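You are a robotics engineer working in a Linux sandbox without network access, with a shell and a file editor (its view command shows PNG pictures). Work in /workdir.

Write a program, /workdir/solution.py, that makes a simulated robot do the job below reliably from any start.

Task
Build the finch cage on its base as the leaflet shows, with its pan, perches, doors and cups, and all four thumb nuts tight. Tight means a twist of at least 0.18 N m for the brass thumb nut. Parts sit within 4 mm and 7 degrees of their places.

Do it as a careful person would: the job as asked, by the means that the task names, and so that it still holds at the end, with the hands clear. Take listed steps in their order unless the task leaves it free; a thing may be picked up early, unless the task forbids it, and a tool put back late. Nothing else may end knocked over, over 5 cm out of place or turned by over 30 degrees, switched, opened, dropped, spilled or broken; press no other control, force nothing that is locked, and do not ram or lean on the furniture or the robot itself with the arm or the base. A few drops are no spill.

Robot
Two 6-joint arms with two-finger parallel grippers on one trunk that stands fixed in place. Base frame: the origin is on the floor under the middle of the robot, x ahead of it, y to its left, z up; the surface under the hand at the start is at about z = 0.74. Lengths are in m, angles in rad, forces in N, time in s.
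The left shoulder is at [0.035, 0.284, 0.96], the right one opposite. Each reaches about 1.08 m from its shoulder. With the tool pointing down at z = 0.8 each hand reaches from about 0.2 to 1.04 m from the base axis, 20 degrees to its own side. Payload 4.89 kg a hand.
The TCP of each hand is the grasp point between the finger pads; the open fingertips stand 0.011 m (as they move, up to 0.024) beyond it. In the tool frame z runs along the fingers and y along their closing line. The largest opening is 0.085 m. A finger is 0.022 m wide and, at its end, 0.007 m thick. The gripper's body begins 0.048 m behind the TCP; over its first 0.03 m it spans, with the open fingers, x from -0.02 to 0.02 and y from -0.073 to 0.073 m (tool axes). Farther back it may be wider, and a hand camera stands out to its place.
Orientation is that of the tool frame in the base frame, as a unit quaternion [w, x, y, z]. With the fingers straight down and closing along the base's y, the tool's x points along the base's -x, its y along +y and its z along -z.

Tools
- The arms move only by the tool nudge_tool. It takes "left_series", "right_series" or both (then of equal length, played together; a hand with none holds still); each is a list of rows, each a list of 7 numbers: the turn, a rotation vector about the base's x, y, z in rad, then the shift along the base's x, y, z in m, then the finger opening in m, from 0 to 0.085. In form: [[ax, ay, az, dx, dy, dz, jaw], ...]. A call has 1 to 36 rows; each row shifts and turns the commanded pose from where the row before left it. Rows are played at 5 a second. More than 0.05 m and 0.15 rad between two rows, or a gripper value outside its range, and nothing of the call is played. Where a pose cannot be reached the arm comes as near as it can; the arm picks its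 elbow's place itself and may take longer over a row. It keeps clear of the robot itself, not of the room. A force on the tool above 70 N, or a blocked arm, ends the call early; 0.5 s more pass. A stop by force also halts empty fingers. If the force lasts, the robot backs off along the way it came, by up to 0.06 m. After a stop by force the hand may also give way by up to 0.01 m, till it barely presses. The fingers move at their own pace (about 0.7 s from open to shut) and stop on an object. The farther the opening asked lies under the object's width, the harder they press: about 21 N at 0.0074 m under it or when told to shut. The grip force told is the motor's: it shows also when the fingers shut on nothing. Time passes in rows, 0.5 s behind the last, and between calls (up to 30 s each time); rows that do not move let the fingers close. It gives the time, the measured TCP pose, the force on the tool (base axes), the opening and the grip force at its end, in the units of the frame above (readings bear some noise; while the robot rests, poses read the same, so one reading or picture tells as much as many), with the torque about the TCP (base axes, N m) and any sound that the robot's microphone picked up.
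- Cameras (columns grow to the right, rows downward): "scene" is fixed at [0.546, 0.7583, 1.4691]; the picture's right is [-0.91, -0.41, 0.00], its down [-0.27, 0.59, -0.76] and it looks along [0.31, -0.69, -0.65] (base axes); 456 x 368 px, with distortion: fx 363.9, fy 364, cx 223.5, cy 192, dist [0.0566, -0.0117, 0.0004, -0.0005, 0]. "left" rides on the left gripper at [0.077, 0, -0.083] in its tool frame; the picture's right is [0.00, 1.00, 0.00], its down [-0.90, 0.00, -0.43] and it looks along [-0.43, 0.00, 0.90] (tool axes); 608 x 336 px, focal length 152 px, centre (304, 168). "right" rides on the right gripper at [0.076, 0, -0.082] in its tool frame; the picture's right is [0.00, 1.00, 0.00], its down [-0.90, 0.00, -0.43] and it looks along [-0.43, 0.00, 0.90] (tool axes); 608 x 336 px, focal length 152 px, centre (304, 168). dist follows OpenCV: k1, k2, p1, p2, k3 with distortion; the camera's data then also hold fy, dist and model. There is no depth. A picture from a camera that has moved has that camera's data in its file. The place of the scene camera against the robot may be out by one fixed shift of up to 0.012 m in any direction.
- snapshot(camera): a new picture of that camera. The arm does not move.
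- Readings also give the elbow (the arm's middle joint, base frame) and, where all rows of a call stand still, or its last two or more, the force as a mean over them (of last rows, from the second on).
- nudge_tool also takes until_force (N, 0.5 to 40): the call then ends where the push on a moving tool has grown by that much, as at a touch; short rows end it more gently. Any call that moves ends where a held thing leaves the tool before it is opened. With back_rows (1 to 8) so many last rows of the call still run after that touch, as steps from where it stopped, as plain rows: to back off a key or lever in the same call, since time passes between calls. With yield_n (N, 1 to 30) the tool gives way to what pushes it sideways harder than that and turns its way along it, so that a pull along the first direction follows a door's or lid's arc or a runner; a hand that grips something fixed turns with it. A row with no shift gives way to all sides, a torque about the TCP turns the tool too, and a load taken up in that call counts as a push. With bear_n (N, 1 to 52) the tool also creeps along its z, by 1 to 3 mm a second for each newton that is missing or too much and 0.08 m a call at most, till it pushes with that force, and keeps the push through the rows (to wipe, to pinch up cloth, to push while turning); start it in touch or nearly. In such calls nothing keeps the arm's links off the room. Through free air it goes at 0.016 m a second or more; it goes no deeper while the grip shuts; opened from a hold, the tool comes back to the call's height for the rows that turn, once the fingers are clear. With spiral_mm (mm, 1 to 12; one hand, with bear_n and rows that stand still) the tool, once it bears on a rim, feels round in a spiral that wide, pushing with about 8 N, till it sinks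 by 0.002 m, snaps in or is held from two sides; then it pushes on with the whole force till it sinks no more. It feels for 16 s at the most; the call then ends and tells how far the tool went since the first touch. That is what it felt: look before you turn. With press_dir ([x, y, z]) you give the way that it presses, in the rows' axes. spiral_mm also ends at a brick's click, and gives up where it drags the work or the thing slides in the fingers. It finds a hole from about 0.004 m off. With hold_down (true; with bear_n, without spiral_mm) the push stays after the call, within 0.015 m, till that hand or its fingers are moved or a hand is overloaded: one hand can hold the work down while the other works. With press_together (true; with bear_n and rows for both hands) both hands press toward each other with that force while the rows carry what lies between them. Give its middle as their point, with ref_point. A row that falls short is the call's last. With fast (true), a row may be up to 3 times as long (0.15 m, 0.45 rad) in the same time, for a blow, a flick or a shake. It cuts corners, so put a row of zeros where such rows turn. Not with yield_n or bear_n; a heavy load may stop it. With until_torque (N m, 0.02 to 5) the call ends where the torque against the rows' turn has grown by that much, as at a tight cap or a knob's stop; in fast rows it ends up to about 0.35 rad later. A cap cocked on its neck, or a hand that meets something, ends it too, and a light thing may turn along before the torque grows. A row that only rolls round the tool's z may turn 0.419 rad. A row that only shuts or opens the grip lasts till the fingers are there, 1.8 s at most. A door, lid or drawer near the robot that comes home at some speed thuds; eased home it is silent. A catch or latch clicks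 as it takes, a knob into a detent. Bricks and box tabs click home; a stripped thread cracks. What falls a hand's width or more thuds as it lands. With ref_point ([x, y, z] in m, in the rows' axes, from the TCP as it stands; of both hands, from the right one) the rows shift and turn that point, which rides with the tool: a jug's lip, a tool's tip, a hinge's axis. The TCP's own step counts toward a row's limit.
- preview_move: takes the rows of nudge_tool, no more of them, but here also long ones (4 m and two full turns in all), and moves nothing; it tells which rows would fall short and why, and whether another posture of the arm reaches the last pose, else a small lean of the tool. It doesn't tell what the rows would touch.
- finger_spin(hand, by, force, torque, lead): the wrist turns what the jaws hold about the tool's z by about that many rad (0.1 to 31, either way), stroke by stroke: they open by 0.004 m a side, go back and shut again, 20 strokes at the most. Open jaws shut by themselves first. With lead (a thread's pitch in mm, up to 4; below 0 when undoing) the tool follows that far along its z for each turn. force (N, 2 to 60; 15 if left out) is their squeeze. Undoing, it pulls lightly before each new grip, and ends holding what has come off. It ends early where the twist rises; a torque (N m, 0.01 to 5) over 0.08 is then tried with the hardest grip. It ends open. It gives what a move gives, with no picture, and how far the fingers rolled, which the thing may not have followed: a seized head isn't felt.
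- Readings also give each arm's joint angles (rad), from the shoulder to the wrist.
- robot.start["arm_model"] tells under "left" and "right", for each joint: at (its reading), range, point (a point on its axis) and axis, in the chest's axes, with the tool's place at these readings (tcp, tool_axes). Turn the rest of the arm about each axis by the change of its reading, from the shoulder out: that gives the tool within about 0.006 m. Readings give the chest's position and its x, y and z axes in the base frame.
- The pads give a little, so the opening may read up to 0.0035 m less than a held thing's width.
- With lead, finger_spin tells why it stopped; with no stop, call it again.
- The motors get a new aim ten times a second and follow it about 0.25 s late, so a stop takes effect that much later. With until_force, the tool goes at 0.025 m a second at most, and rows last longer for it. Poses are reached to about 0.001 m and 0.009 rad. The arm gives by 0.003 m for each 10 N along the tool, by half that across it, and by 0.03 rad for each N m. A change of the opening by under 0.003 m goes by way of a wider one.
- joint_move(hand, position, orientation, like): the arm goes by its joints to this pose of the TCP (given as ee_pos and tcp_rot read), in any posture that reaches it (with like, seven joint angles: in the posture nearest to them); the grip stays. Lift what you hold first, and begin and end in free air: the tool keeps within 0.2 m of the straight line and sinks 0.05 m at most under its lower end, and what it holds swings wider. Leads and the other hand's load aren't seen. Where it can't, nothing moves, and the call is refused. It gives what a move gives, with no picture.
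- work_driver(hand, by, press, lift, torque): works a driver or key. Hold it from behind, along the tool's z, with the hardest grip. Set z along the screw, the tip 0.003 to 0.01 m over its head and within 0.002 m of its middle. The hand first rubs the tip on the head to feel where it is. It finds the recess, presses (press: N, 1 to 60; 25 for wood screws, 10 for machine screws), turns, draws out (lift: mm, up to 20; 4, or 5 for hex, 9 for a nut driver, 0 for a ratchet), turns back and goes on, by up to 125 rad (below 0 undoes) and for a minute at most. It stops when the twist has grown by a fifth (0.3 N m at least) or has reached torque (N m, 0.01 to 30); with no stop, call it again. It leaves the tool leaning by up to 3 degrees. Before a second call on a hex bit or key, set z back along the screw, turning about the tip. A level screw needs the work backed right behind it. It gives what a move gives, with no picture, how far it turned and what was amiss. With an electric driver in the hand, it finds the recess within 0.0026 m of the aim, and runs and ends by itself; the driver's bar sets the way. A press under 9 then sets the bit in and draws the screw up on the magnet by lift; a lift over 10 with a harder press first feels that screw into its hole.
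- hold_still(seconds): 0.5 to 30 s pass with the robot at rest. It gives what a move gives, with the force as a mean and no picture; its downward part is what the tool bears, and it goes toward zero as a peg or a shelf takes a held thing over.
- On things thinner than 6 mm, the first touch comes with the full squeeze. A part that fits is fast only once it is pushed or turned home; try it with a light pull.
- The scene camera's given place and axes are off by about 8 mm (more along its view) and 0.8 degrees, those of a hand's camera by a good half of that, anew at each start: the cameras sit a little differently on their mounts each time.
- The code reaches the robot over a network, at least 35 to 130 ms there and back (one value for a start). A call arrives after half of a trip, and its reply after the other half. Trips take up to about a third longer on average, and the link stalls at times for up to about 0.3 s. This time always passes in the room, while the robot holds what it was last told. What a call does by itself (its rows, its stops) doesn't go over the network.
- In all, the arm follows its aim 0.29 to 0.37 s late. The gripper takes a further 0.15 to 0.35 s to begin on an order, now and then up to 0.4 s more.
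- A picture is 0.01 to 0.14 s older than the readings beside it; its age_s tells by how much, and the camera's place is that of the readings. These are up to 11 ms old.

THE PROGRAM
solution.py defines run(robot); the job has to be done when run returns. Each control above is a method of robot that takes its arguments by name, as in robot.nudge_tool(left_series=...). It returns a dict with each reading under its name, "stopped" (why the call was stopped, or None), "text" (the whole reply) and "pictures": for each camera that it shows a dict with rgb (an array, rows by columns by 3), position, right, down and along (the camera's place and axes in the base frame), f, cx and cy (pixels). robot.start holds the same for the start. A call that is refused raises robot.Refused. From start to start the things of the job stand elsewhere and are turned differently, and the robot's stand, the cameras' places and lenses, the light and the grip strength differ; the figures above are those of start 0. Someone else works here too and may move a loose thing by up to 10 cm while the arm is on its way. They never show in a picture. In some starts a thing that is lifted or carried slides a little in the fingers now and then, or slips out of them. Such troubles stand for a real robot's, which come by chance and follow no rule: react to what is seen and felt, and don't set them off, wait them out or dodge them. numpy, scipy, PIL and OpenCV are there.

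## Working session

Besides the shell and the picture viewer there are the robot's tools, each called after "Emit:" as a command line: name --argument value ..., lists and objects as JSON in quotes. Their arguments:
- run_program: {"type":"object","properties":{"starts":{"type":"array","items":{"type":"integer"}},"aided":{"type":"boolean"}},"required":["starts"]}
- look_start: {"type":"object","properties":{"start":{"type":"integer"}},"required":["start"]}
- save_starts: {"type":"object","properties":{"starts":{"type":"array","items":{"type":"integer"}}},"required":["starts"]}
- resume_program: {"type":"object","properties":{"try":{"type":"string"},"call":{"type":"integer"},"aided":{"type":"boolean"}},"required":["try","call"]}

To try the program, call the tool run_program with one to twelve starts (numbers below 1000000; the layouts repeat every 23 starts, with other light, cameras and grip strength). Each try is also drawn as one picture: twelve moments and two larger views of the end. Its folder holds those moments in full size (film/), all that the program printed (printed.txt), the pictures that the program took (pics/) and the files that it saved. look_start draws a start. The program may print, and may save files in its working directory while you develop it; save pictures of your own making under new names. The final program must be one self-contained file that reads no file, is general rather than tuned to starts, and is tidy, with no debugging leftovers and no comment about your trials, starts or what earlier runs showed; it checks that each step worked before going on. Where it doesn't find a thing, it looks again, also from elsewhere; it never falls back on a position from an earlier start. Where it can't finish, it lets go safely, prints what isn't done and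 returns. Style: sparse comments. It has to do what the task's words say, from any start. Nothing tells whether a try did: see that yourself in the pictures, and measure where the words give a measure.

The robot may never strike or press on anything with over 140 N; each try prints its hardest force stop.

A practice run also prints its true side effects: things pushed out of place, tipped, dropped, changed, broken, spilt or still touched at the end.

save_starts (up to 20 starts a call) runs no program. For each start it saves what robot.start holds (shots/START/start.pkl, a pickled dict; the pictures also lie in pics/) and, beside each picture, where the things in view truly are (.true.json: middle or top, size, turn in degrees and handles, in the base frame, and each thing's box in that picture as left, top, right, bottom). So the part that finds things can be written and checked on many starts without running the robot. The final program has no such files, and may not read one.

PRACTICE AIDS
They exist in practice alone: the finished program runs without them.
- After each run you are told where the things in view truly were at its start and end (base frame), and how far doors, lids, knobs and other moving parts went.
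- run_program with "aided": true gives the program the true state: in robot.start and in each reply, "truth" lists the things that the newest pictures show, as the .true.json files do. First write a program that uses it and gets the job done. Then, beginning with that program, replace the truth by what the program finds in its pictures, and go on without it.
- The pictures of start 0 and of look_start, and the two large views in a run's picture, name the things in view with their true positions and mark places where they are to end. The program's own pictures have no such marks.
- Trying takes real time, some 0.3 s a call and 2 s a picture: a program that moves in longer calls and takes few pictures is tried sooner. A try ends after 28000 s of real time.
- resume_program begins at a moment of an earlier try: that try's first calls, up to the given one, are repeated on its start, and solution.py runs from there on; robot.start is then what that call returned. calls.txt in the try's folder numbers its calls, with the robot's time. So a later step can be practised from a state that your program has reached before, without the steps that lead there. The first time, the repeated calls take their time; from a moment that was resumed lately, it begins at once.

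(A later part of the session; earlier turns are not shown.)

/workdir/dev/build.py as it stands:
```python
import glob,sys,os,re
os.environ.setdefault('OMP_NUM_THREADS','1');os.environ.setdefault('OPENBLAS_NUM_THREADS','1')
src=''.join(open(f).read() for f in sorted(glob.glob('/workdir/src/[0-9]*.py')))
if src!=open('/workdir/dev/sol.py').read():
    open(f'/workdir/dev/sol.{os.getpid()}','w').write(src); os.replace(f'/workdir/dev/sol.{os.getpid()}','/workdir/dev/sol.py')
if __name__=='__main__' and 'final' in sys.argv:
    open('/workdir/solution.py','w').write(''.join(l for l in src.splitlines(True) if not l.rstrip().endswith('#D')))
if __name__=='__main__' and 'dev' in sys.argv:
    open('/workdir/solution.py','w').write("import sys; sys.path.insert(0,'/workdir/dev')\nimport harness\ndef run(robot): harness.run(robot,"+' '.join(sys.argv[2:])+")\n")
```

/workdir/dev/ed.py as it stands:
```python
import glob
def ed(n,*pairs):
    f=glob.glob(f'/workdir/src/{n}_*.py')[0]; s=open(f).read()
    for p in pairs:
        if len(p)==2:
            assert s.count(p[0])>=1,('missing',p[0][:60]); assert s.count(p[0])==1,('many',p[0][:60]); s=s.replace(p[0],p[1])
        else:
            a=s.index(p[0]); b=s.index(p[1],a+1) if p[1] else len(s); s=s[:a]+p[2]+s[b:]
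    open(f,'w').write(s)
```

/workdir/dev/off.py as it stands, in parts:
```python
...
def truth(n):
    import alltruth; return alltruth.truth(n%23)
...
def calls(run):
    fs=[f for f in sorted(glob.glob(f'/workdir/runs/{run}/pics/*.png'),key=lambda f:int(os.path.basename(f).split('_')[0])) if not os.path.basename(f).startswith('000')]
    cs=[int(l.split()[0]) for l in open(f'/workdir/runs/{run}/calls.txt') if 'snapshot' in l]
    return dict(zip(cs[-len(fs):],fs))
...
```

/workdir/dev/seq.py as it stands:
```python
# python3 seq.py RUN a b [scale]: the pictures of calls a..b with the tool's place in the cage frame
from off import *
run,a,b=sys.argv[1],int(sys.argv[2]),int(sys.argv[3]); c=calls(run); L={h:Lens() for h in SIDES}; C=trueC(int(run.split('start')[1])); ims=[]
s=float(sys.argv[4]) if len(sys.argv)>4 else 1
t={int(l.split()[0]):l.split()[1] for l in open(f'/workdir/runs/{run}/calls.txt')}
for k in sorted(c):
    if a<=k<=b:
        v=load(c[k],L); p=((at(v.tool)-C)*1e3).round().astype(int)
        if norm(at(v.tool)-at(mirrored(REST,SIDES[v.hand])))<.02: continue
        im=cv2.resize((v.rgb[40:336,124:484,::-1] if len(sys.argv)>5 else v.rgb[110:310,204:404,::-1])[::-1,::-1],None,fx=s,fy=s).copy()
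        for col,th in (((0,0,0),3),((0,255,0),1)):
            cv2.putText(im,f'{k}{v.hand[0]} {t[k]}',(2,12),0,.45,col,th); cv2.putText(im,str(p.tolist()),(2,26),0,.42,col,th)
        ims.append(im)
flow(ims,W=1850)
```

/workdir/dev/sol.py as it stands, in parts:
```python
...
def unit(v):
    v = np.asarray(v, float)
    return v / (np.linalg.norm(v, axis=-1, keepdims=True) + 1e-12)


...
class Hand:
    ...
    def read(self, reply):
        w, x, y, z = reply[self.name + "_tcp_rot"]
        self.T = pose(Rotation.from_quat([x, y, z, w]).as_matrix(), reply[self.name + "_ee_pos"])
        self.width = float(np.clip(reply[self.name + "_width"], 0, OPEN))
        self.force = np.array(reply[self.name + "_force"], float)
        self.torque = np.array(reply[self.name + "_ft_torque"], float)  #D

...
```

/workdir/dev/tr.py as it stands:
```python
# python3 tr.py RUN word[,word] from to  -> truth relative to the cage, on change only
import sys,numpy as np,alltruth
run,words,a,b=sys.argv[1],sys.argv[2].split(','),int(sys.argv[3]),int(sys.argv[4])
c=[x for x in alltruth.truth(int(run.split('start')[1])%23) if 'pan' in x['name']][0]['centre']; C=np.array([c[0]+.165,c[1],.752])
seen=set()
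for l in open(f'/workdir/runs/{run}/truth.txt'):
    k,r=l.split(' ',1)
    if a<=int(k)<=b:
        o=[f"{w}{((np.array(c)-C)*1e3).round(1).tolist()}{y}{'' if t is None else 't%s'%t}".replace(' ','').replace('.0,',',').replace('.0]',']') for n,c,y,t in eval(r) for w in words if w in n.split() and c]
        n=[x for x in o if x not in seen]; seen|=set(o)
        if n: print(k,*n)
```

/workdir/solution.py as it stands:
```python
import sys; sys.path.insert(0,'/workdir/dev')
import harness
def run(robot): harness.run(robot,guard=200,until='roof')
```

```bash
cd /workdir/dev; cat > pyaw.py <<'E'
# post yaw deviation after each step, with front and door x
import sys,glob,os,re,numpy as np,alltruth
for run in sorted(glob.glob('/workdir/runs/0[23]*')):
    if not os.path.exists(run+'/truth.txt') or run.split('/')[-1]<sys.argv[1]: continue
    c=[x for x in alltruth.truth(int(run.split('start')[1])%23) if 'pan' in x['name']][0]['centre']; C=np.array([c[0]+.165,c[1],.752])
    marks={}
    for l in open(run+'/log.txt'):
        m=re.match(r'(\d+) == (.*?) \d+s',l)
        if m: marks.setdefault(m[2].split()[-1],int(m[1]))
    T={int(l.split(' ',1)[0]):l.split(' ',1)[1] for l in open(run+'/truth.txt')}
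    marks['last']=max(T); o=[]
    for name in ('back','end','perch','roof','last'):
        if name not in marks: continue
        ks=[k for k in T if k<=marks[name]]
        if not ks: continue
        R=[(n,(np.array(c)-C)*1e3,y,t) for n,c,y,t in eval(T[max(ks)]) if c]
        o.append(f"<{name}"+str([int((y+45)%90-45) for n,c,y,t in R if 'post' in n and abs(c[1])<110]).replace(' ',''))
        if name in('perch','roof'): o.append('F'+str([round(c[0]) for n,c,y,t in R if ('front' in n or 'door' in n or 'back' in n) and abs(c[1])<60]).replace(' ',''))
    print(os.path.basename(run),*o)
E
python3 pyaw.py 022
```

```text
022_start10 <back[0,-1,0,1] <end[3,-2,0,0] <perch[3,-2,0,0] F[-64,60] <roof[3,-2,0,0] F[-65,59,-81,-80] <last[3,-2,0,0]
022_start18 <back[0,0,0,0] <end[0,-1,0,-1] <perch[0,-1,0,-1] F[-65,59] <roof[0,-1,0,-1] F[-64,59,-80,-79] <last[0,0,0,0]
022_start20 <back[1,0,0,0] <end[1,0,2,4] <perch[1,0,2,3] F[-63,58] <roof[1,0,2,3] F[-64,59,-79,-79] <last[0,0,2,3]
022_start8 <back[0,0,-1,1] <end[1,0,0,0] <perch[1,1,0,0] F[-62,59] <roof[1,1,0,0] F[-63,59,-78,-78] <last[1,1,0,0]
023_start25 <back[1,0,0,1] <end[-2,0,0,0] <perch[-2,0,0,0] F[-64,60] <roof[-2,3,0,-1] F[-63,60,-78,-78] <last[-1,2,0,0]
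023_start34 <back[0,0,1,1] <end[1,0,1,2] <perch[1,0,1,2] F[-64,60] <roof[1,0,1,2] F[-64,59,-80,-80] <last[0,0,0,1]
023_start36 <last[]
023_start38 <last[0,0,0]
024_start36 <back[0,0,0,0] <end[0,0,-3,0] <perch[0,0,-3,0] F[-64,58] <roof[0,0,1,0] F[-63,58,-79,-79] <last[0,0,0,0]
024_start42 <back[0,0,0,0] <end[0,1,0,0] <perch[0,0,0,0] F[-64,58] <roof[4,1,0,-7] F[-63,59,-79,-79] <last[-8,-8,26]
024_start45 <back[0,0,0,0] <end[0,0,0,2] <perch[0,0,0,2] F[-63,58] <roof[0,0,2,0] F[-63,59,-78,-78] <last[0,0,1,0]
024_start46 <back[0,0,0,-1] <end[0,0,0,1] <perch[0,0,0,1] F[-64,59] <roof[0,0,-1,0] F[-64,59,-79,-79] <last[1,0,-1,0]
025_start47 <back[0,0,0,0] <end[0,0,-5,-1] <perch[0,0,-5,-1] F[-64,58] <roof[0,0,-5,-1] F[-64,58,-80,-80] <last[0,1,-3,-1]
025_start55 <back[0,0,-1,-1] <end[7,-7,-3,0] <perch[7,-7,-3,0] F[-63,66] <roof[7,-6,-1,-1] F[-63,73,-78,-78] <last[7,-5,-1,-1]
025_start56 <back[0,0,1,0] <end[0,0,1,0] <perch[0,0,1,0] F[-64,59] <roof[0,0,1,0] F[-64,59,-79,-79] <last[-1,0,1,0]
025_start65 <back[1,-1,1,0] <end[1,0,-3,1] <perch[1,0,-3,1] F[-64,59] <roof[1,0,-3,1] F[-64,59,-79,-81] <last[0,0,0,1]
026_start55 <last[-3,0,-1,-1]
027_start49 <back[1,0,0,0] <end[1,0,0,1] <perch[1,0,0,1] F[-64,59] <roof[1,0,0,1] F[-64,59,-80,-79] <last[0,1,0,0]
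027_start50 <back[1,0,0,1] <end[1,0,-1,1] <perch[1,0,-1,1] F[-64,59] <roof[1,0,-1,1] F[-63,59,-79,-79] <last[1,0,-1,0]
027_start51 <back[0,0,1,-1] <end[0,-1,0,0] <perch[0,0,0,0] F[-64,59] <roof[0,0,0,0] F[-64,59,-80,-80] <last[-1,0,0,1]
027_start61 <back[1,0,0,0] <end[1,0,0,1] <perch[1,-1,0,1] F[-64,59] <roof[1,-1,6,-7] F[-62,60,-78,-77] <last[0,0,4,-6]
030_start205 <back[0,-1,0,1] <end[0,0,-2,1] <perch[0,0,-2,1] F[-64,59] <roof[0,0,-2,2] F[-65,59,-82,-81] <last[0,0,-2,2]
030_start238 <back[1,0,0,0] <end[1,0,0,0] <perch[-2,0,0,0] F[-62,58] <roof[-2,0,-7,1] F[-65,58,-81,-79] <last[-2,0,-7,1]
030_start265 <back[0,0,0,0] <end[0,1,0,4] <perch[0,1,0,3] F[-64,59] <roof[0,1,0,-1] F[-63,59,-78,-78] <last[0,1,0,-1]
030_start61 <back[1,0,1,0] <end[1,0,1,0] <perch[0,0,0,0] F[-63,59] <roof[0,0,0,0] F[-64,59,-80,-79] <last[0,0,0,0]
```

```bash
cd /workdir/dev; grep -n "==" ../runs/024_start42/log.txt | grep -i "door\|roof" | cut -c1-80; a=$(grep "== left door" ../runs/024_start42/log.txt | head -1 | cut -d' ' -f1); b=$(grep "== roof" ../runs/024_start42/log.txt | head -1 | cut -d' ' -f1); python3 tr.py 024_start42 post,front $a $b | cut -c1-200;  a=$(grep "== left door" ../runs/030_start265/log.txt | head -1 | cut -d' ' -f1); python3 tr.py 030_start265 post,front,door 330 394 | cut -c1-200;  a=$(grep "== front 4\|== front 3" ../runs/025_start47/log.txt | head -1 | cut -d' ' -f1); python3 tr.py 025_start47 post,front $a $((a+24)) | cut -c1-200
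```

```text
581:571 == left door 1187s cpu149 23:48
624:608 == right door 1273s cpu154 23:51
733:698 == right door 1430s cpu162 23:58
750:713 == right door 1468s cpu166 23:59
760:720 == right door 1485s cpu168 23:59
770:727 == right door 1508s cpu171 00:00
803:754 == roof 1564s cpu174 00:01
571 post[-66,100,102]0.0t0 post[65,-101,102]-180.0t0 post[65,99,102]0.0t0 post[-65,-101,102]-90.0t0 front[-64,-2,103]-89.0t0
599 front[-64,-1,103]-89.0t0
635 post[-65,100,102]0.0t1 post[-64,-100,102]-92.0t0 front[-62,-1,103]-90.0t1
636 post[-64,-101,102]-93.0t0
638 post[-65,100,102]0.0t0 post[-64,-100,102]-93.0t0 front[-62,-1,103]-90.0t0
640 front[-62,-1,103]-89.0t0
647 post[-64,-101,102]-94.0t0
649 post[-65,-101,102]-94.0t0
654 front[-63,-1,103]-90.0t1
655 front[-63,-1,103]-90.0t0
661 front[-63,-1,103]-89.0t0
667 front[-64,-1,103]-90.0t0
676 post[-65,100,102]1.0t0 post[-64,-101,102]-95.0t0
677 post[65,-101,102]-179.0t0
678 post[-64,100,102]4.0t0 post[-65,-101,102]-97.0t1 front[-61,-2,103]-90.0t1
679 post[-65,100,102]4.0t0
680 post[-65,-101,102]-97.0t0 front[-62,-2,103]-90.0t0
681 post[-64,-101,102]-97.0t1 front[-61,-1,103]-90.0t1
682 post[66,-101,102]-179.0t0
743 front[-63,-2,103]-90.0t0
330 post[66,99,102]0.0t0 post[65,-100,102]1.0t0 post[-65,100,102]-90.0t0 post[-65,-101,102]-87.0t0 front[-64,0,103]-90.0t0 door[-136,43,140]-90.0t5 door[-219,259,11]-121.0t90
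331 door[-135,43,140]-90.0t5
333 door[-81,44,131]-89.0t5
334 door[-80,45,130]-90.0t5
335 front[-64,0,103]-90.0t1 door[-79,45,122]-90.0t4
336 door[-79,45,133]-90.0t4
337 door[-80,44,131]-90.0t4
338 post[-66,100,102]-91.0t0 door[-80,44,121]-90.0t4
339 door[-80,44,132]-90.0t4
340 door[-81,46,130]-90.0t5
341 front[-65,0,103]-90.0t0 door[-80,46,123]-90.0t4
342 door[-80,46,131]-90.0t4
344 door[-81,45,130]-90.0t4
345 door[-80,45,121]-90.0t4
346 front[-65,0,103]-90.0t1 door[-80,45,133]-90.0t4
347 door[-135,44,141]-90.0t4
348 door[-135,44,142]-90.0t4
350 post[-65,100,102]-91.0t1 front[-63,0,103]-90.0t1 door[-79,45,130]-90.0t4
351 door[-80,44,130]-90.0t4
352 door[-80,45,110]-90.0t4
353 post[-66,100,102]-92.0t0 door[-79,45,69]-90.0t3
354 post[-65,100,102]-92.0t0
367 door[-218,259,51]-121.0t90
368 door[-180,-8,203]-29.0t31
376 door[-180,-8,203]-30.0t31
379 door[-136,-45,141]-90.0t2
380 door[-136,-46,141]-90.0t2
383 post[-64,-100,102]-90.0t0 front[-62,0,103]-90.0t0 door[-78,45,70]-90.0t2 door[-78,-44,131]-90.0t3
384 post[-64,-100,102]-91.0t0 door[-77,44,70]-90.0t2 door[-77,-45,131]-90.0t4
385 door[-78,44,69]-90.0t3 door[-78,-45,121]-90.0t3
386 door[-77,44,70]-90.0t3 door[-78,-45,132]-90.0t3
387 door[-78,-47,132]-90.0t3
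388 door[-78,-46,131]-90.0t3
389 door[-78,-46,112]-90.0t3
390 post[-65,-100,102]-91.0t0 door[-78,44,69]-90.0t4 door[-78,-46,69]-90.0t4
391 door[-78,-46,69]-90.0t3
212 post[64,99,102]-180.0t0 post[65,-101,102]0.0t0 post[-65,101,102]-90.0t0 post[-66,-100,102]-90.0t0 front[93,333,69]-90.0t4
222 front[92,333,109]-90.0t4
223 front[-64,-2,266]-90.0t2
224 front[-63,-2,266]-90.0t2
227 front[-64,-1,246]-90.0t0
228 post[-65,-100,102]-91.0t0 front[-64,-1,228]-89.0t1
229 post[-66,100,102]-93.0t0 front[-64,-1,103]-89.0t0
230 post[-66,100,102]-94.0t0 front[-64,-1,103]-89.0t1
231 post[-66,100,102]-95.0t0
```

```bash
cd /workdir/dev; python3 - <<'E'
from ed import ed
ed(42,("""front.T @ mm(s * DOOR_X, 5.1, DOOR_Z), 57, 1.1, 13,
             hover=(-55, 0, 15), bias=1.8),""","""front.T @ mm(s * DOOR_X, 3.7, DOOR_Z), 57, 1.1, 13,
             way=unit(0.026 * X - Z), hover=(-55, 0, 15), bias=1.8),"""))
E
awk '$1>=395 && $1<=452' ../runs/030_start61/log.txt | grep -v " mv " | cut -c1-200; grep "stock door" ../runs/030_start61/log.txt; python3 tr.py 030_start61 door 0 450 | head -5 | cut -c1-200; python3 seq.py 030_start61 395 412 1.5 wide
```

```text
395 check left door 0.56 [-0.3 0.9 -0.4] [0.9 -1.4 0.4] [-70,45,70]t0E[1,0,-1]
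395 == right door 842s cpu113 06:09
441 tour 0.49[-46,210,16]t60E[1,0,-2] 0.32[-20,593,19]t108E[40,379,11] 0.30[-9,546,14]t92E[42,345,8] 0.29[-49,542,18]t15E[3,341,12]
446 track door 0.71[-46,210,16]t58E[0,0,-1]
446 near 0.69[-47,210,15]t54E[-1,1,-2] 0.41[-77,220,14]t61E[-21,9,-3]
446 pick door left 5.58 at[0.0 -13.9 34.0] z[0.0 0.9 -0.5] skew0 open74 world z[-0.0 0.0 -1.0] x[-1.0 0.2 0.0]
448 confirm 0.71 True 0.60[-46,210,16]t58E[0,1,-1]
450 lift 30 [12.0 12.0 12.0 12.0 12.0 12.0 12.0 12.0 12.0 12.0 12.0 12.0 12.0 12.0 12.0]
451 meet [-182.6 10.0 140.1] [-0.0 -0.6 -0.8] at[0.0 29.1 53.5] z[0.0 -0.7 -0.7] skew0 open28 world z[0.6 0.8 -0.3] x[0.1 -0.4 -0.9]
52 stock door 0.58[-128,209,20]t90E[1,1,-1] 0.33[34,-41,21]t62E[92,-251,20] 0.32[-79,214,14]t59E[-23,2,-3]
98 stock door 0.54[-128,209,20]t90E[1,1,-1] 0.33[20,-35,32]t56E[66,-245,16] 0.32[-77,211,3]t85E[-27,2,4]
1 door[-128,209,11]89.0t90 door[-51,211,8]-100.0t60
284 door[-128,209,11]90.0t90
363 door[-53,211,9]-100.0t70
370 door[-128,210,11]90.0t90
371 door[-128,211,50]90.0t90
```

View /tmp/a.png

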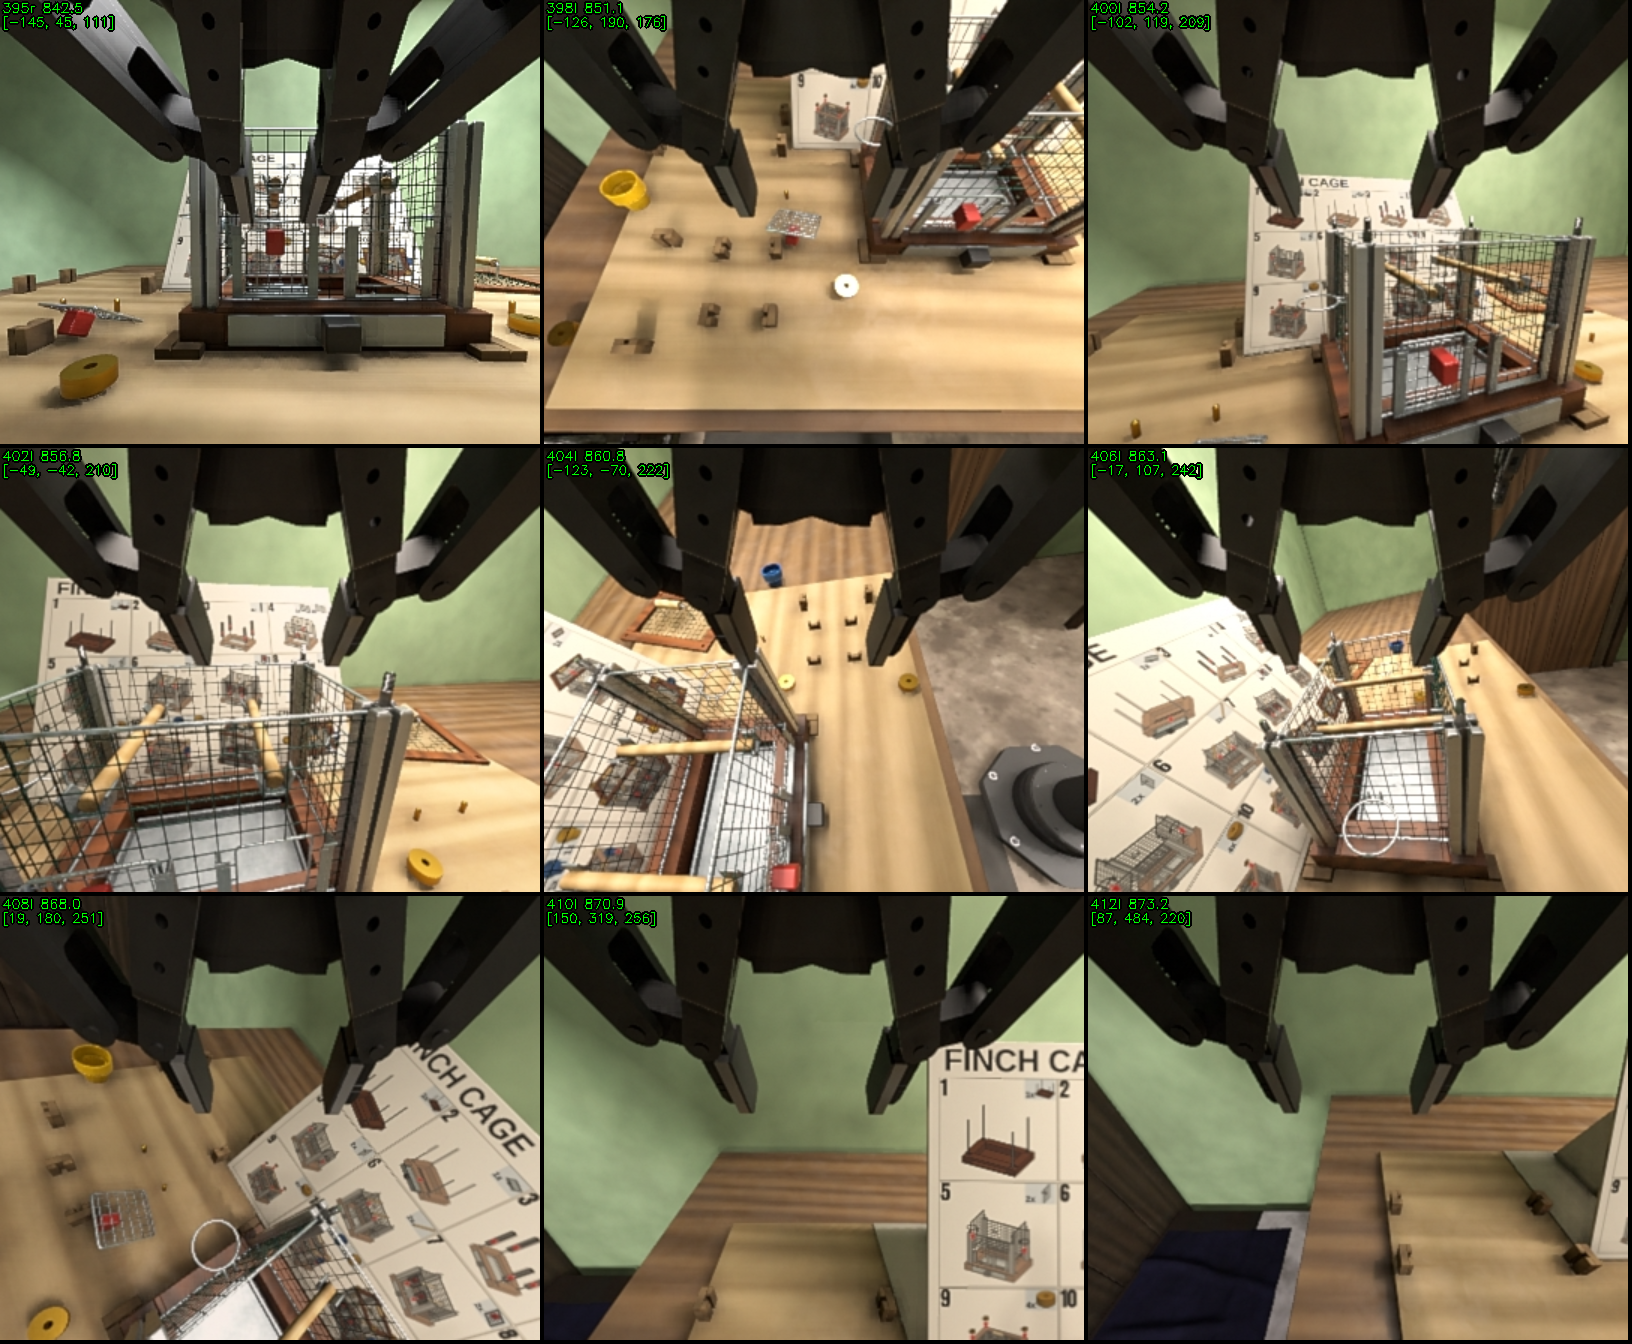

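```bash
cd /workdir; python3 dev/build.py final; cat > dev/tidy.py <<'E'
import ast,re,collections
s=open('/workdir/solution.py').read(); t=ast.parse(s)
print('lines',s.count('\n'),'max',max(map(len,s.splitlines())),'long',[i+1 for i,l in enumerate(s.splitlines()) if len(l)>125])
w=collections.Counter(re.findall(r'[A-Za-z_]\w*',s))
names={n.name for n in ast.walk(t) if isinstance(n,(ast.FunctionDef,ast.ClassDef))}|{n.id for n in ast.walk(t) if isinstance(n,ast.Name)}|{n.attr for n in ast.walk(t) if isinstance(n,ast.Attribute) and isinstance(n.ctx,ast.Store)}|{a.arg for a in ast.walk(t) if isinstance(a,ast.arg)}
import builtins
print('once',sorted(n for n in names if w[n]==1 and not hasattr(builtins,n)))
for f in ast.walk(t):
    if isinstance(f,ast.FunctionDef):
        st={n.id for n in ast.walk(f) if isinstance(n,ast.Name) and isinstance(n.ctx,ast.Store)}|{a.arg for a in f.args.args}
        ld={n.id for n in ast.walk(f) if isinstance(n,ast.Name) and isinstance(n.ctx,ast.Load)}
        if st-ld-{'_','self'}: print(f.name,st-ld-{'_','self'})
print(re.findall(r'\b(?:log\w*|show\w*|checkpoint|open)\(',s))
E
python3 dev/tidy.py; cd dev; timeout 300 python3 fuzz.py 2 18 20 2>&1 | tail -3
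```

```text
lines 2191 max 123 long []
once []
['log(', 'shown(', 'shown(', 'shown(', 'shown(', 'shown(', 'shown(']
18 cpu32
20 cpu28
```

```bash
cd /workdir; grep -n "log(" solution.py; cp solution.py finals/v2.py; python3 -c "
for s in (98,122,152,178,205,238,265,292,317,342,381,393): print(s,s%23,end='; ')"
```

```text
400:        self.tones = np.log(evenly_sharp(self.rgb.astype(np.float32)) + 40) @ TONES.T
98 6; 122 7; 152 14; 178 17; 205 21; 238 8; 265 12; 292 16; 317 18; 342 20; 381 13; 393 2; 
```

Emit:
run_program --starts '[317,342,381,393]'

```text
start 317: the program ran to its end; ended at 1506 s after 696 calls; force stops 0; side effects: none; picture: runs/031_start317/film.png
truly, at the start (base frame, m): zinc sand pan middle [0.695, 0.1, 0.763], turned -90.0 degrees; grooved post middle [0.865, 0.325, 0.824], turned -90.0 degrees; grooved post middle [0.865, -0.125, 0.824], turned -90.0 degrees; grooved post middle [0.865, 0.387, 0.824], turned -90.0 degrees; grooved post middle [0.865, -0.187, 0.824], turned -90.0 degrees; cage front middle [0.953, 0.433, 0.821], turned -90.0 degrees; cage back middle [1.021, 0.433, 0.821], turned 90.0 degrees; ringed cage end middle [0.768, 0.466, 0.773], turned -156.0 degrees; yellow seed cup middle [0.619, 0.419, 0.771], turned 79.0 degrees; sliding mesh door middle [0.674, 0.437, 0.762], turned -125.0 degrees; wooden perch middle [0.704, -0.165, 0.769], turned 0.0 degrees; ringed cage end middle [0.676, -0.341, 0.768], turned -149.0 degrees; blue water cup middle [0.833, -0.324, 0.771], turned 169.0 degrees; sliding mesh door middle [0.78, 0.265, 0.76], turned 175.0 degrees; wooden perch middle [0.769, -0.165, 0.769], turned 0.0 degrees; cage roof middle [1.054, -0.262, 0.776], turned -86.0 degrees
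truly, at the end (base frame, m): zinc sand pan middle [0.828, 0.1, 0.769], turned -90.0 degrees; grooved post middle [0.926, 0.199, 0.854], turned 180.0 degrees; grooved post middle [0.925, 0.0, 0.854], turned 0.0 degrees; grooved post middle [0.795, 0.2, 0.854], turned -89.0 degrees; grooved post middle [0.794, 0.0, 0.854], turned -90.0 degrees; cage front middle [0.796, 0.1, 0.855], turned -90.0 degrees; cage back middle [0.919, 0.1, 0.855], turned 90.0 degrees; ringed cage end middle [0.86, 0.224, 0.855], turned 180.0 degrees; yellow seed cup middle [0.86, 0.227, 0.86], turned 136.0 degrees; sliding mesh door middle [0.781, 0.055, 0.822], turned -90.0 degrees; wooden perch middle [0.857, 0.145, 0.883], turned 90.0 degrees; ringed cage end middle [0.861, -0.024, 0.855], turned 0.0 degrees; blue water cup middle [0.86, -0.027, 0.86], turned -123.0 degrees; sliding mesh door middle [0.781, 0.146, 0.822], turned -90.0 degrees; wooden perch middle [0.857, 0.056, 0.883], turned -90.0 degrees; cage roof middle [0.86, 0.099, 0.95], turned -90.0 degrees
The cage is built and its nuts are tight.

start 342: the program ran to its end; ended at 2373 s after 1212 calls; force stops 0; side effects: none; picture: runs/031_start342/film.png
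truly, at the start (base frame, m): zinc sand pan middle [0.745, 0.0, 0.763], turned -90.0 degrees; grooved post middle [0.915, 0.225, 0.824], turned -90.0 degrees; grooved post middle [0.915, -0.225, 0.824], turned -90.0 degrees; grooved post middle [0.915, 0.287, 0.824], turned -90.0 degrees; grooved post middle [0.915, -0.287, 0.824], turned -90.0 degrees; cage front middle [1.003, 0.333, 0.821], turned -90.0 degrees; cage back middle [1.071, 0.333, 0.821], turned 90.0 degrees; ringed cage end middle [0.876, 0.41, 0.77], turned -92.0 degrees; yellow seed cup middle [0.708, 0.436, 0.771], turned 30.0 degrees; sliding mesh door middle [0.94, 0.184, 0.763], turned 89.0 degrees; wooden perch middle [0.754, -0.265, 0.769], turned 0.0 degrees; ringed cage end middle [0.763, -0.456, 0.768], turned -169.0 degrees; blue water cup middle [0.677, -0.321, 0.771], turned -22.0 degrees; sliding mesh door middle [0.864, 0.265, 0.763], turned -27.0 degrees; wooden perch middle [0.819, -0.265, 0.769], turned 0.0 degrees; cage roof middle [1.069, -0.327, 0.776], turned -179.0 degrees
truly, at the end (base frame, m): zinc sand pan middle [0.879, -0.004, 0.769], turned -90.0 degrees; grooved post middle [0.976, 0.098, 0.854], turned 2.0 degrees; grooved post middle [0.976, -0.102, 0.854], turned 180.0 degrees; grooved post middle [0.846, 0.098, 0.854], turned -92.0 degrees; grooved post middle [0.846, -0.101, 0.854], turned -87.0 degrees; cage front middle [0.847, -0.002, 0.855], turned -90.0 degrees; cage back middle [0.97, -0.003, 0.855], turned 90.0 degrees; ringed cage end middle [0.911, 0.122, 0.855], turned 180.0 degrees; yellow seed cup middle [0.911, 0.127, 0.86], turned -119.0 degrees; sliding mesh door middle [0.832, 0.043, 0.822], turned -90.0 degrees; wooden perch middle [0.908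, 0.042, 0.883], turned 90.0 degrees; ringed cage end middle [0.912, -0.125, 0.855], turned 0.0 degrees; blue water cup middle [0.911, -0.129, 0.86], turned 130.0 degrees; sliding mesh door middle [0.832, -0.047, 0.822], turned -90.0 degrees; wooden perch middle [0.908, -0.048, 0.883], turned -90.0 degrees; cage roof middle [0.911, -0.001, 0.95], turned -90.0 degrees
Trying again: the perch may have been moved.
Trying again: the blue cup is not in its place.
Trying again: the blue cup is not to be found.
Trying again: the blue cup is not to be found.
Trying again: the blue cup is not to be found.
Trying again: the blue cup is not to be found.
Trying again: the blue cup is not to be found.
Trying again: the blue cup is not to be found.
Trying again: the blue cup is not to be found.
Trying again: the blue cup is not to be found.
Giving up: the blue cup is not to be found.
Not done: blue cup.

start 381: the program ran to its end; ended at 1760 s after 811 calls; force stops 0; side effects: none; picture: runs/031_start381/film.png
truly, at the start (base frame, m): zinc sand pan middle [0.745, 0.0, 0.763], turned -90.0 degrees; grooved post middle [0.915, 0.225, 0.824], turned -90.0 degrees; grooved post middle [0.915, -0.225, 0.824], turned -90.0 degrees; grooved post middle [0.915, 0.287, 0.824], turned -90.0 degrees; grooved post middle [0.915, -0.287, 0.824], turned -90.0 degrees; cage front middle [1.003, 0.333, 0.821], turned -90.0 degrees; cage back middle [1.071, 0.333, 0.821], turned 90.0 degrees; ringed cage end middle [0.754, 0.355, 0.77], turned -80.0 degrees; yellow seed cup middle [0.801, 0.456, 0.759], turned -91.0 degrees; sliding mesh door middle [0.71, 0.124, 0.763], turned 173.0 degrees; wooden perch middle [0.754, -0.265, 0.769], turned 0.0 degrees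; ringed cage end middle [0.711, -0.441, 0.774], turned 29.0 degrees; blue water cup middle [0.928, -0.435, 0.771], turned -166.0 degrees; sliding mesh door middle [0.841, 0.197, 0.762], turned 167.0 degrees; wooden perch middle [0.819, -0.265, 0.769], turned 0.0 degrees; cage roof middle [1.105, -0.372, 0.776], turned 55.0 degrees
truly, at the end (base frame, m): zinc sand pan middle [0.877, 0.002, 0.769], turned -90.0 degrees; grooved post middle [0.974, 0.1, 0.854], turned -1.0 degrees; grooved post middle [0.975, -0.099, 0.854], turned 180.0 degrees; grooved post middle [0.844, 0.101, 0.854], turned -90.0 degrees; grooved post middle [0.845, -0.099, 0.854], turned -90.0 degrees; cage front middle [0.845, 0.002, 0.855], turned -90.0 degrees; cage back middle [0.968, 0.001, 0.855], turned 90.0 degrees; ringed cage end middle [0.909, 0.125, 0.855], turned 180.0 degrees; yellow seed cup middle [0.91, 0.128, 0.86], turned 139.0 degrees; sliding mesh door middle [0.83, -0.042, 0.822], turned -90.0 degrees; wooden perch middle [0.906, 0.047, 0.883], turned 90.0 degrees; ringed cage end middle [0.91, -0.123, 0.855], turned 0.0 degrees; blue water cup middle [0.91, -0.127, 0.86], turned -86.0 degrees; sliding mesh door middle [0.83, 0.048, 0.822], turned -90.0 degrees; wooden perch middle [0.906, -0.043, 0.883], turned -90.0 degrees; cage roof middle [0.91, 0.0, 0.95], turned 90.0 degrees
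The cage is built and its nuts are tight.

start 393: the program ran to its end; ended at 1758 s after 816 calls; force stops 0; side effects: none; picture: runs/031_start393/film.png
truly, at the start (base frame, m): zinc sand pan middle [0.695, -0.05, 0.763], turned -90.0 degrees; grooved post middle [0.865, 0.175, 0.824], turned -90.0 degrees; grooved post middle [0.865, -0.275, 0.824], turned -90.0 degrees; grooved post middle [0.865, 0.237, 0.824], turned -90.0 degrees; grooved post middle [0.865, -0.337, 0.824], turned -90.0 degrees; cage front middle [0.953, 0.283, 0.821], turned -90.0 degrees; cage back middle [1.021, 0.283, 0.821], turned 90.0 degrees; ringed cage end middle [0.73, 0.342, 0.82], turned -180.0 degrees; yellow seed cup middle [1.071, 0.281, 0.771], turned 76.0 degrees; sliding mesh door middle [0.733, 0.204, 0.763], turned -132.0 degrees; wooden perch middle [0.704, -0.315, 0.769], turned 0.0 degrees; ringed cage end middle [0.778, -0.568, 0.758], turned -4.0 degrees; blue water cup middle [0.875, -0.215, 0.771], turned -131.0 degrees; sliding mesh door middle [0.779, 0.389, 0.757], turned 10.0 degrees; wooden perch middle [0.769, -0.315, 0.769], turned 0.0 degrees; cage roof middle [1.062, -0.44, 0.776], turned -141.0 degrees
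truly, at the end (base frame, m): zinc sand pan middle [0.829, -0.049, 0.769], turned -90.0 degrees; grooved post middle [0.925, 0.051, 0.854], turned 0.0 degrees; grooved post middle [0.926, -0.149, 0.854], turned 0.0 degrees; grooved post middle [0.796, 0.05, 0.854], turned -90.0 degrees; grooved post middle [0.796, -0.149, 0.854], turned -90.0 degrees; cage front middle [0.797, -0.049, 0.855], turned -90.0 degrees; cage back middle [0.919, -0.048, 0.855], turned 90.0 degrees; ringed cage end middle [0.861, 0.074, 0.855], turned -180.0 degrees; yellow seed cup middle [0.86, 0.078, 0.86], turned -13.0 degrees; sliding mesh door middle [0.782, -0.004, 0.821], turned -90.0 degrees; wooden perch middle [0.858, -0.003, 0.883], turned 91.0 degrees; ringed cage end middle [0.861, -0.173, 0.855], turned 0.0 degrees; blue water cup middle [0.86, -0.177, 0.86], turned -135.0 degrees; sliding mesh door middle [0.782, -0.093, 0.822], turned -90.0 degrees; wooden perch middle [0.859, -0.093, 0.883], turned -90.0 degrees; cage roof middle [0.86, -0.05, 0.95], turned -90.0 degrees
Trying again: the post slipped out of the fingers.
Trying again: the post slipped out of the fingers.
Trying again: the back has shifted in the fingers.
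Trying again: the door may have been moved.
The cage is built and its nuts are tight.
```

```bash
cd /workdir/dev; python3 nutchk.py 031_start317 031_start342 031_start381 031_start393; for r in 027_start49 027_start50 022_start10 023_start25 025_start65; do echo $r $(grep " == " ../runs/$r/log.txt | awk '{print $1":"$3$4}' | tail -12 | tr '\n' ' '); python3 tr.py $r perch 250 2000 | grep ",13[01]\]" | sed 's/perch//g' | cut -c1-70 | tr '\n' ';' | cut -c1-1200; echo; done
```

```text
031_start317 | [58, 73, 37, 38] | rear left 0.65[1.0, -0.1, 0.8] | rear right 0.61[0.3, -0.5, -0.5] | front left 0.63[1.2, -0.2, 0.4] | front right 0.61[-0.1, 0.1, -0.9]
031_start342 | [73, 76, 37, 37] | rear left 0.64[0.8, -0.1, -0.5] | rear right 0.59[0.4, -0.5, -0.2] | front left 0.69[0.7, -0.0, -0.3] | front right 0.52[1.0, 1.3, -0.9]
031_start381 | [73, 76, 37, 37] | rear left 0.66[-0.2, 0.8, -0.5] | rear right 0.68[-0.4, 0.1, -1.2] | front left 0.73[-1.0, 1.7, -1.7] | front right 0.73[-0.7, 0.0, -0.6]
031_start393 | [74, 61, 38, 38] | rear left 0.67[-0.2, -0.1, -0.2] | rear right 0.67[-0.7, -0.3, -0.7] | front left 0.67[-0.3, -0.1, -0.6] | front right 0.72[-0.1, -0.1, -0.7]
027_start49 235:rightend 256:leftperch 278:leftperch 299:leftdoor 332:rightdoor 364:roof798s 386:rearleft 419:rearright 450:frontleft 481:frontright 512:yellowcup 533:bluecup
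274 [1,-45,131]-90.0t90;295 [1,44,131]90.0t90;400 [2,44,131]90.0t90;403 [0,44,131]90.0t90;405 [1,-46,131]-90.0t90;495 [0,43,131]90.0t90 [0,-46,131]-90.0t90;504 [-1,43,131]90.0t90;

027_start50 225:rightend 252:leftperch 273:leftperch 294:leftdoor 327:rightdoor 360:roof783s 387:rearleft 419:rearright 450:frontleft 481:frontright 512:yellowcup 543:bluecup
268 [2,-45,131]-90.0t90;290 [-1,44,133]87.0t88 [1,-45,131]-90.0t90;291 [0,45,131]90.0t90;404 [1,-44,131]-90.0t90;411 [-1,45,131]90.0t90;414 [-1,46,131]90.0t90;444 [0,-45,131]-90.0t90;445 [-1,44,131]90.0t90;464 [-2,45,131]90.0t90 [0,-44,131]-90.0t90;495 [-2,44,131]90.0t90;

022_start10 417:rightdoor 450:roof946s 471:rearleft 503:rearright 535:frontleft 539:frontleft 543:frontleft 547:frontleft 551:frontleft 555:frontleft 559:frontleft 563:frontleft
360 [1,-46,131]-90.0t90;381 [3,44,131]90.0t90;382 [3,45,131]90.0t90;446 [2,45,131]90.0t90 [0,-46,131]-90.0t90;486 [3,46,131]90.0t90;

023_start25 474:leftperch 496:leftdoor 533:rightdoor 621:roof1232s 633:roof1264s 660:rearleft 691:rearright 722:frontleft 756:frontright 763:frontright 794:yellowcup 815:bluecup
470 [0,-45,131]-89.0t90;471 [0,-46,131]-89.0t90;492 [-1,44,131]90.0t90;493 [0,44,131]90.0t90;560 [1,-46,131]-90.0t90;562 [0,-46,131]-90.0t90;572 [0,-45,131]-90.0t90;592 [-1,44,131]91.0t90 [-1,-46,131]-89.0t90;597 [0,44,131]91.0t90;598 [1,44,131]91.0t90 [1,-46,131]-89.0t90;615 [-1,-46,131]-90.0t90;674 [-1,-45,131]-90.0t90;675 [-1,45,131]90.0t90;676 [0,45,131]90.0t90;716 [-2,-46,131]-90.0t90;738 [-2,45,131]91.0t90;740 [-2,45,131]90.0t90;

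025_start65 322:leftperch 343:leftperch 369:leftdoor 401:rightdoor 441:roof951s 463:rearleft 472:rearleft 502:rearright 533:frontleft 563:frontleft 594:yellowcup 614:bluecup
339 [1,-45,131]-90.0t90;340 [0,-45,131]-90.0t90;365 [2,44,131]90.0t90 [1,-46,131]-90.0t90;366 [1,44,131]90.0t90 [0,-46,131]-90.0t90;430 [1,44,131]91.0t90 [0,-47,131]-90.0t90;437 [0,-47,131]-89.0t90;486 [0,44,131]91.0t90;527 [-1,-47,131]-90.0t90;528 [0,44,131]90.0t90 [-1,-47,131]-89.0t90;548 [0,43,131]91.0t90;588 [-1,44,131]91.0t90 [-2,-47,131]-90.0t90;
```

```bash
cd /workdir/dev; for r in 020_start12 021_start12 022_start8 022_start18 022_start20 023_start34; do echo $r $(grep " == " ../runs/$r/log.txt | awk '{print $1":"$3$4}' | tail -8 | tr '\n' ' '); python3 tr.py $r perch 250 2000 | grep ",13[01]\]" | sed 's/perch//g; s/,131\]-\?[0-9.]*t[0-9]*/]/g' | cut -c1-70 | tr '\n' ';' | cut -c1-900; echo; done; ls ../runs/031_start381 ../runs/031_start381/film
```

```text
020_start12 478:rearleft 591:rearright 616:rearright 708:rearright 778:rearright
479 [-3,43] [1,-46];496 [-2,44] [1,-46];506 [-2,42] [1,-46];513 [-2,43] [1,-46];519 [1,-46];520 [1,-46];521 [1,-46];522 [-1,42] [2,-46];523 [0,42] [2,-46];524 [2,-46];525 [3,-46];527 [2,-47];528 [3,-47];531 [2,-47];541 [3,-47];542 [3,-47];547 [0,41,132]90.0t90 [3,-49];548 [3,-48];552 [3,-48];553 [2,-48];564 [4,-48];583 [-1,43];585 [-1,43];

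021_start12 610:yellowcup 631:bluecup
479 [-3,43] [1,-46];491 [1,43] [2,-46];492 [0,43] [1,-46];499 [0,44] [2,-47];503 [0,44] [2,-46];513 [1,-47];515 [-1,44] [0,-47];518 [0,45] [1,-46,132]91.0t90;520 [1,-47];527 [0,-46];529 [0,-47];532 [0,44] [1,-46,132]86.0t90;533 [-1,45];534 [0,43,132]90.0t90 [1,-48];538 [0,-47];539 [-1,44];564 [1,44];568 [0,43];570 [1,44];572 [2,-47];578 [2,43];581 [2,44];586 [2,44];590 [3,44] [3,-46];591 [2,43];592 [2,-46];593 [3,43] [3,-46];595 [3,44];599 [4,44];600 [3,-46];603 [4,-46];

022_start8 425:rightdoor 457:roof952s 478:rearleft 510:rearright 542:frontleft 574:frontright 626:yellowcup 647:bluecup
311 [1,-43];312 [1,-44];332 [-1,45] [0,-44];333 [-1,45];453 [-2,45] [0,-45];496 [-2,44];504 [-3,45] [-1,-45];557 [-1,-44];588 [-3,44];605 [-1,-44];606 [-1,-45];

022_start18 351:rightdoor 384:roof810s 406:rearleft 438:rearright 470:frontleft 502:frontright 554:yellowcup 574:bluecup
282 [-1,-44];304 [-1,44] [-1,-46];305 [-1,-46];335 [0,44] [0,-46];420 [-1,-45];423 [0,-45];433 [-2,44] [-2,-45];452 [-2,44] [-2,-45];453 [-1,45];454 [-2,45] [-2,-44];455 [-1,45];462 [-2,-46];465 [-2,45];484 [-3,45] [-3,-45];530 [-3,45];

022_start20 456:frontleft 467:frontleft 491:frontleft 502:frontleft 603:frontleft 639:frontleft 667:frontleft 695:frontleft
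274 [-2,-44];294 [-1,44];295 [-1,45] [-2,-46];328 [-2,45] [-3,-45];359 [-2,-45];367 [-2,-45];406 [-3,45];410 [-3,44] [-3,-46];416 [-3,-45];419 [-3,45];442 [-4,-45];451 [-4,-44];632 [-3,-44];657 [-2,45];

023_start34 369:roof772s 391:rearleft 403:rearleft 450:rearleft 481:frontleft 512:frontleft 546:yellowcup 566:bluecup
262 [0,-44];275 [-155,-265,17]0.0t90 [-1,-44];283 [0,45];284 [-1,45];436 [-1,44] [-1,-45];444 [-2,45] [-2,-45];464 [-1,-44];465 [-2,46];467 [-2,-44];473 [-2,-44];526 [-3,46];

../runs/031_start381:
calls.txt
film
film.png
pics
printed.txt
solution.py

../runs/031_start381/film:
00_0s.png
01_51s.png
02_113s.png
03_186s.png
04_267s.png
05_412s.png
06_572s.png
07_842s.png
08_992s.png
09_1225s.png
10_1434s.png
11_1760s.png
```

```bash
cd /workdir/dev; grep -n "def perch_shape" -A 12 ../src/40_parts.py; grep -n "def brackets\|BRACKET" ../src/40_parts.py; sed -n 1,30p ../src/40_parts.py; cat nutchk.py
```

```text
139:def perch_shape():
140-    s = Shape(7)
141-    s.bar(-54 * X, 54 * X, 4.9)
142-    s.solid(both(61.5), both(5), both(5), CLEAR)
143-    s.spacing = 2
144-    for end in both(X):
145-        s.group = TELLTALE
146-        s.circle(60.8 * end, 4.8, end, weight=1.5, count=10)
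147-        s.group = DETAIL
148-        s.bar(54 * end, 60 * end, 4.9, weight=0.5)
149-        s.wire(53 * end, 59 * end, radius=4.8)
150-    return s
151-
8:BRACKET_X, BRACKET_Z, DOOR_X, DOOR_Z, RING_Y, RING_Z = 44.5, 92.5, 45, 6.5, 27, 75.5
94:    for x in both(BRACKET_X):


# ---------------------------------------------------------------- the kit
# The cage's frame lies on the work board under the middle of the base, x towards the leaflet.

TABLE, PAN_FLOOR, RECESS, RAIL, POST_TOP, ROOF_TOP, ROD_TOP = -12, 6, 29.7, 33.7, 174, 182, 191
ROD_X, ROD_Y = 65, 100
BRACKET_X, BRACKET_Z, DOOR_X, DOOR_Z, RING_Y, RING_Z = 44.5, 92.5, 45, 6.5, 27, 75.5
OUTLINE, DETAIL, TELLTALE = 0, 1, 2


def fixture_shape():
    s = Shape(12)
    s.rim(48, 83, 33, trim=4)
    s.rim(83, 118, 33, trim=33)
    s.line((-245, -435, 0), (-245, 435, 0), Z, Z, weight=0.6)
    s.line((-83, -78, 23), (-83, 78, 23), -X, -X)
    for a in both(1):
        s.line((-240, a * 440, 0), (200, a * 440, 0), Z, Z, weight=0.6)
        s.line((-83, a * 83, 9), (-83, a * 83, 21), -X, -X)
        for b in both(1):
            x, y = a * ROD_X, b * ROD_Y
            s.wire((x, y, 40), (x, y, 180), radius=2.5, weight=1.5)
            s.line((a * 83, b * 91, 29), (a * 83, b * 115, 29), Z, Z)
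            s.line((a * 56, b * 118, 29), (a * 80, b * 118, 29), Z, Z)
            s.solid((x - 2.5, x + 2.5), (y - 2.5, y + 2.5), (RECESS, ROD_TOP))
            s.solid((a * 63, a * 95), (b * 98, b * 130), (0, 7))
            s.solid((-131 + a * 53, -131 + a * 68), (b * 353, b * 377), (0, 26))
            s.solid((-131 + a * 39, -109 + a * 39), (269 + b * 24, 269 + b * 39), (0, 21))
            s.solid((2, 8), (b * (256 + 31 * a) - 3, b * (256 + 31 * a) + 3), (0, 16), CLEAR)
# python3 nutchk.py RUN.. : nut offsets from their seated places, measured in the last pictures of a try
from off import *
ims=[]
for run in sys.argv[1:]:
    ids=sorted({int(os.path.basename(f).split('_')[0]) for f in glob.glob(f'/workdir/runs/{run}/pics/*.png')})
    V=views(run,ids=ids[1:26]); L={v.hand:v.lens for v in V}; r=np.random.default_rng(0)
    C=calibrate_afresh(V,shift(trueC(int(run.split('start')[1]))),r); learn_board_colour(V,C)
    c=calls(run); K=sorted(c); after=[i for i in range(1,len(K)) if K[i]-K[i-1]>30]; gaps=[K[i]-K[i-1] for i in after]; seats=sum(leaflet(),[]); row=[]; out=[]
    for s in seats:
        if s.kind is not NUT: continue
        P=[(FIXTURE.boxes,C)]+[(t.kind.shape.boxes,C@t.T) for t in seats if t is not s and t.kind in (ROOF,POST,NUT)]; T=C@s.T
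        i=min(after,key=lambda i:min(norm(at(load(c[k],L).tool)-at(T)) for k in K[i:i+2])); W=[load(c[k],L,.04) for k in sorted({*K[-14:],*[K[j+d] for j in after if j>=i for d in (0,1)]}) if k>=K[i]]
        U=sorted([v for v in W if len(shown(v,NUT.shape,T,P))>.15*len(NUT.shape.marks) and hue([v],NUT,T)>.2],key=lambda v:norm(at(v.T)-at(T)))[:4]
        sc,F=max((fit(U,NUT,T@mm(0,0,z),P,np.array([.5,.5,2,.1,.1,.1]),shift(at(T)),3) for z in (0,3,6)),key=lambda f:f[0])
        out.append('%s %.2f%s'%(s.name[:-10],sc,((at(F)-at(T))*1e3).round(1).tolist()))
        v=U[0]; u=v.project(NUT.centre(T)[None])[0]; h=int(v.f*.035/carry(inv(v.T),at(T)[None])[0,2])
        im=cv2.resize(cv2.getRectSubPix(v.rgb[...,::-1].copy(),(2*h,2*h),tuple(u)),(220,220),interpolation=cv2.INTER_CUBIC)[::-1,::-1].copy(); cv2.putText(im,run.split('_')[1][5:]+' '+s.name[:-10],(3,14),0,.5,(0,255,0),1); ims.append(im)
    print(run,gaps,*out,sep=' | ',flush=True)
flow(ims,W=1800)
```

```bash
cd /workdir/dev; python3 - <<'E'
from off import *
run='031_start342'; c=calls(run); K=sorted(c)
big=[K[i] for i in range(1,len(K)) if K[i]-K[i-1]>30]; print(big,[k for k in K if big[-1]<=k<big[-1]+75])
E
```

```text
[544, 633, 683, 733] [733, 734, 737, 739, 741, 747, 748, 754, 755, 758, 760, 762, 768, 769, 775, 776, 779, 781, 783, 785, 787, 789, 791, 793, 795, 797, 800, 802, 804, 806]
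```

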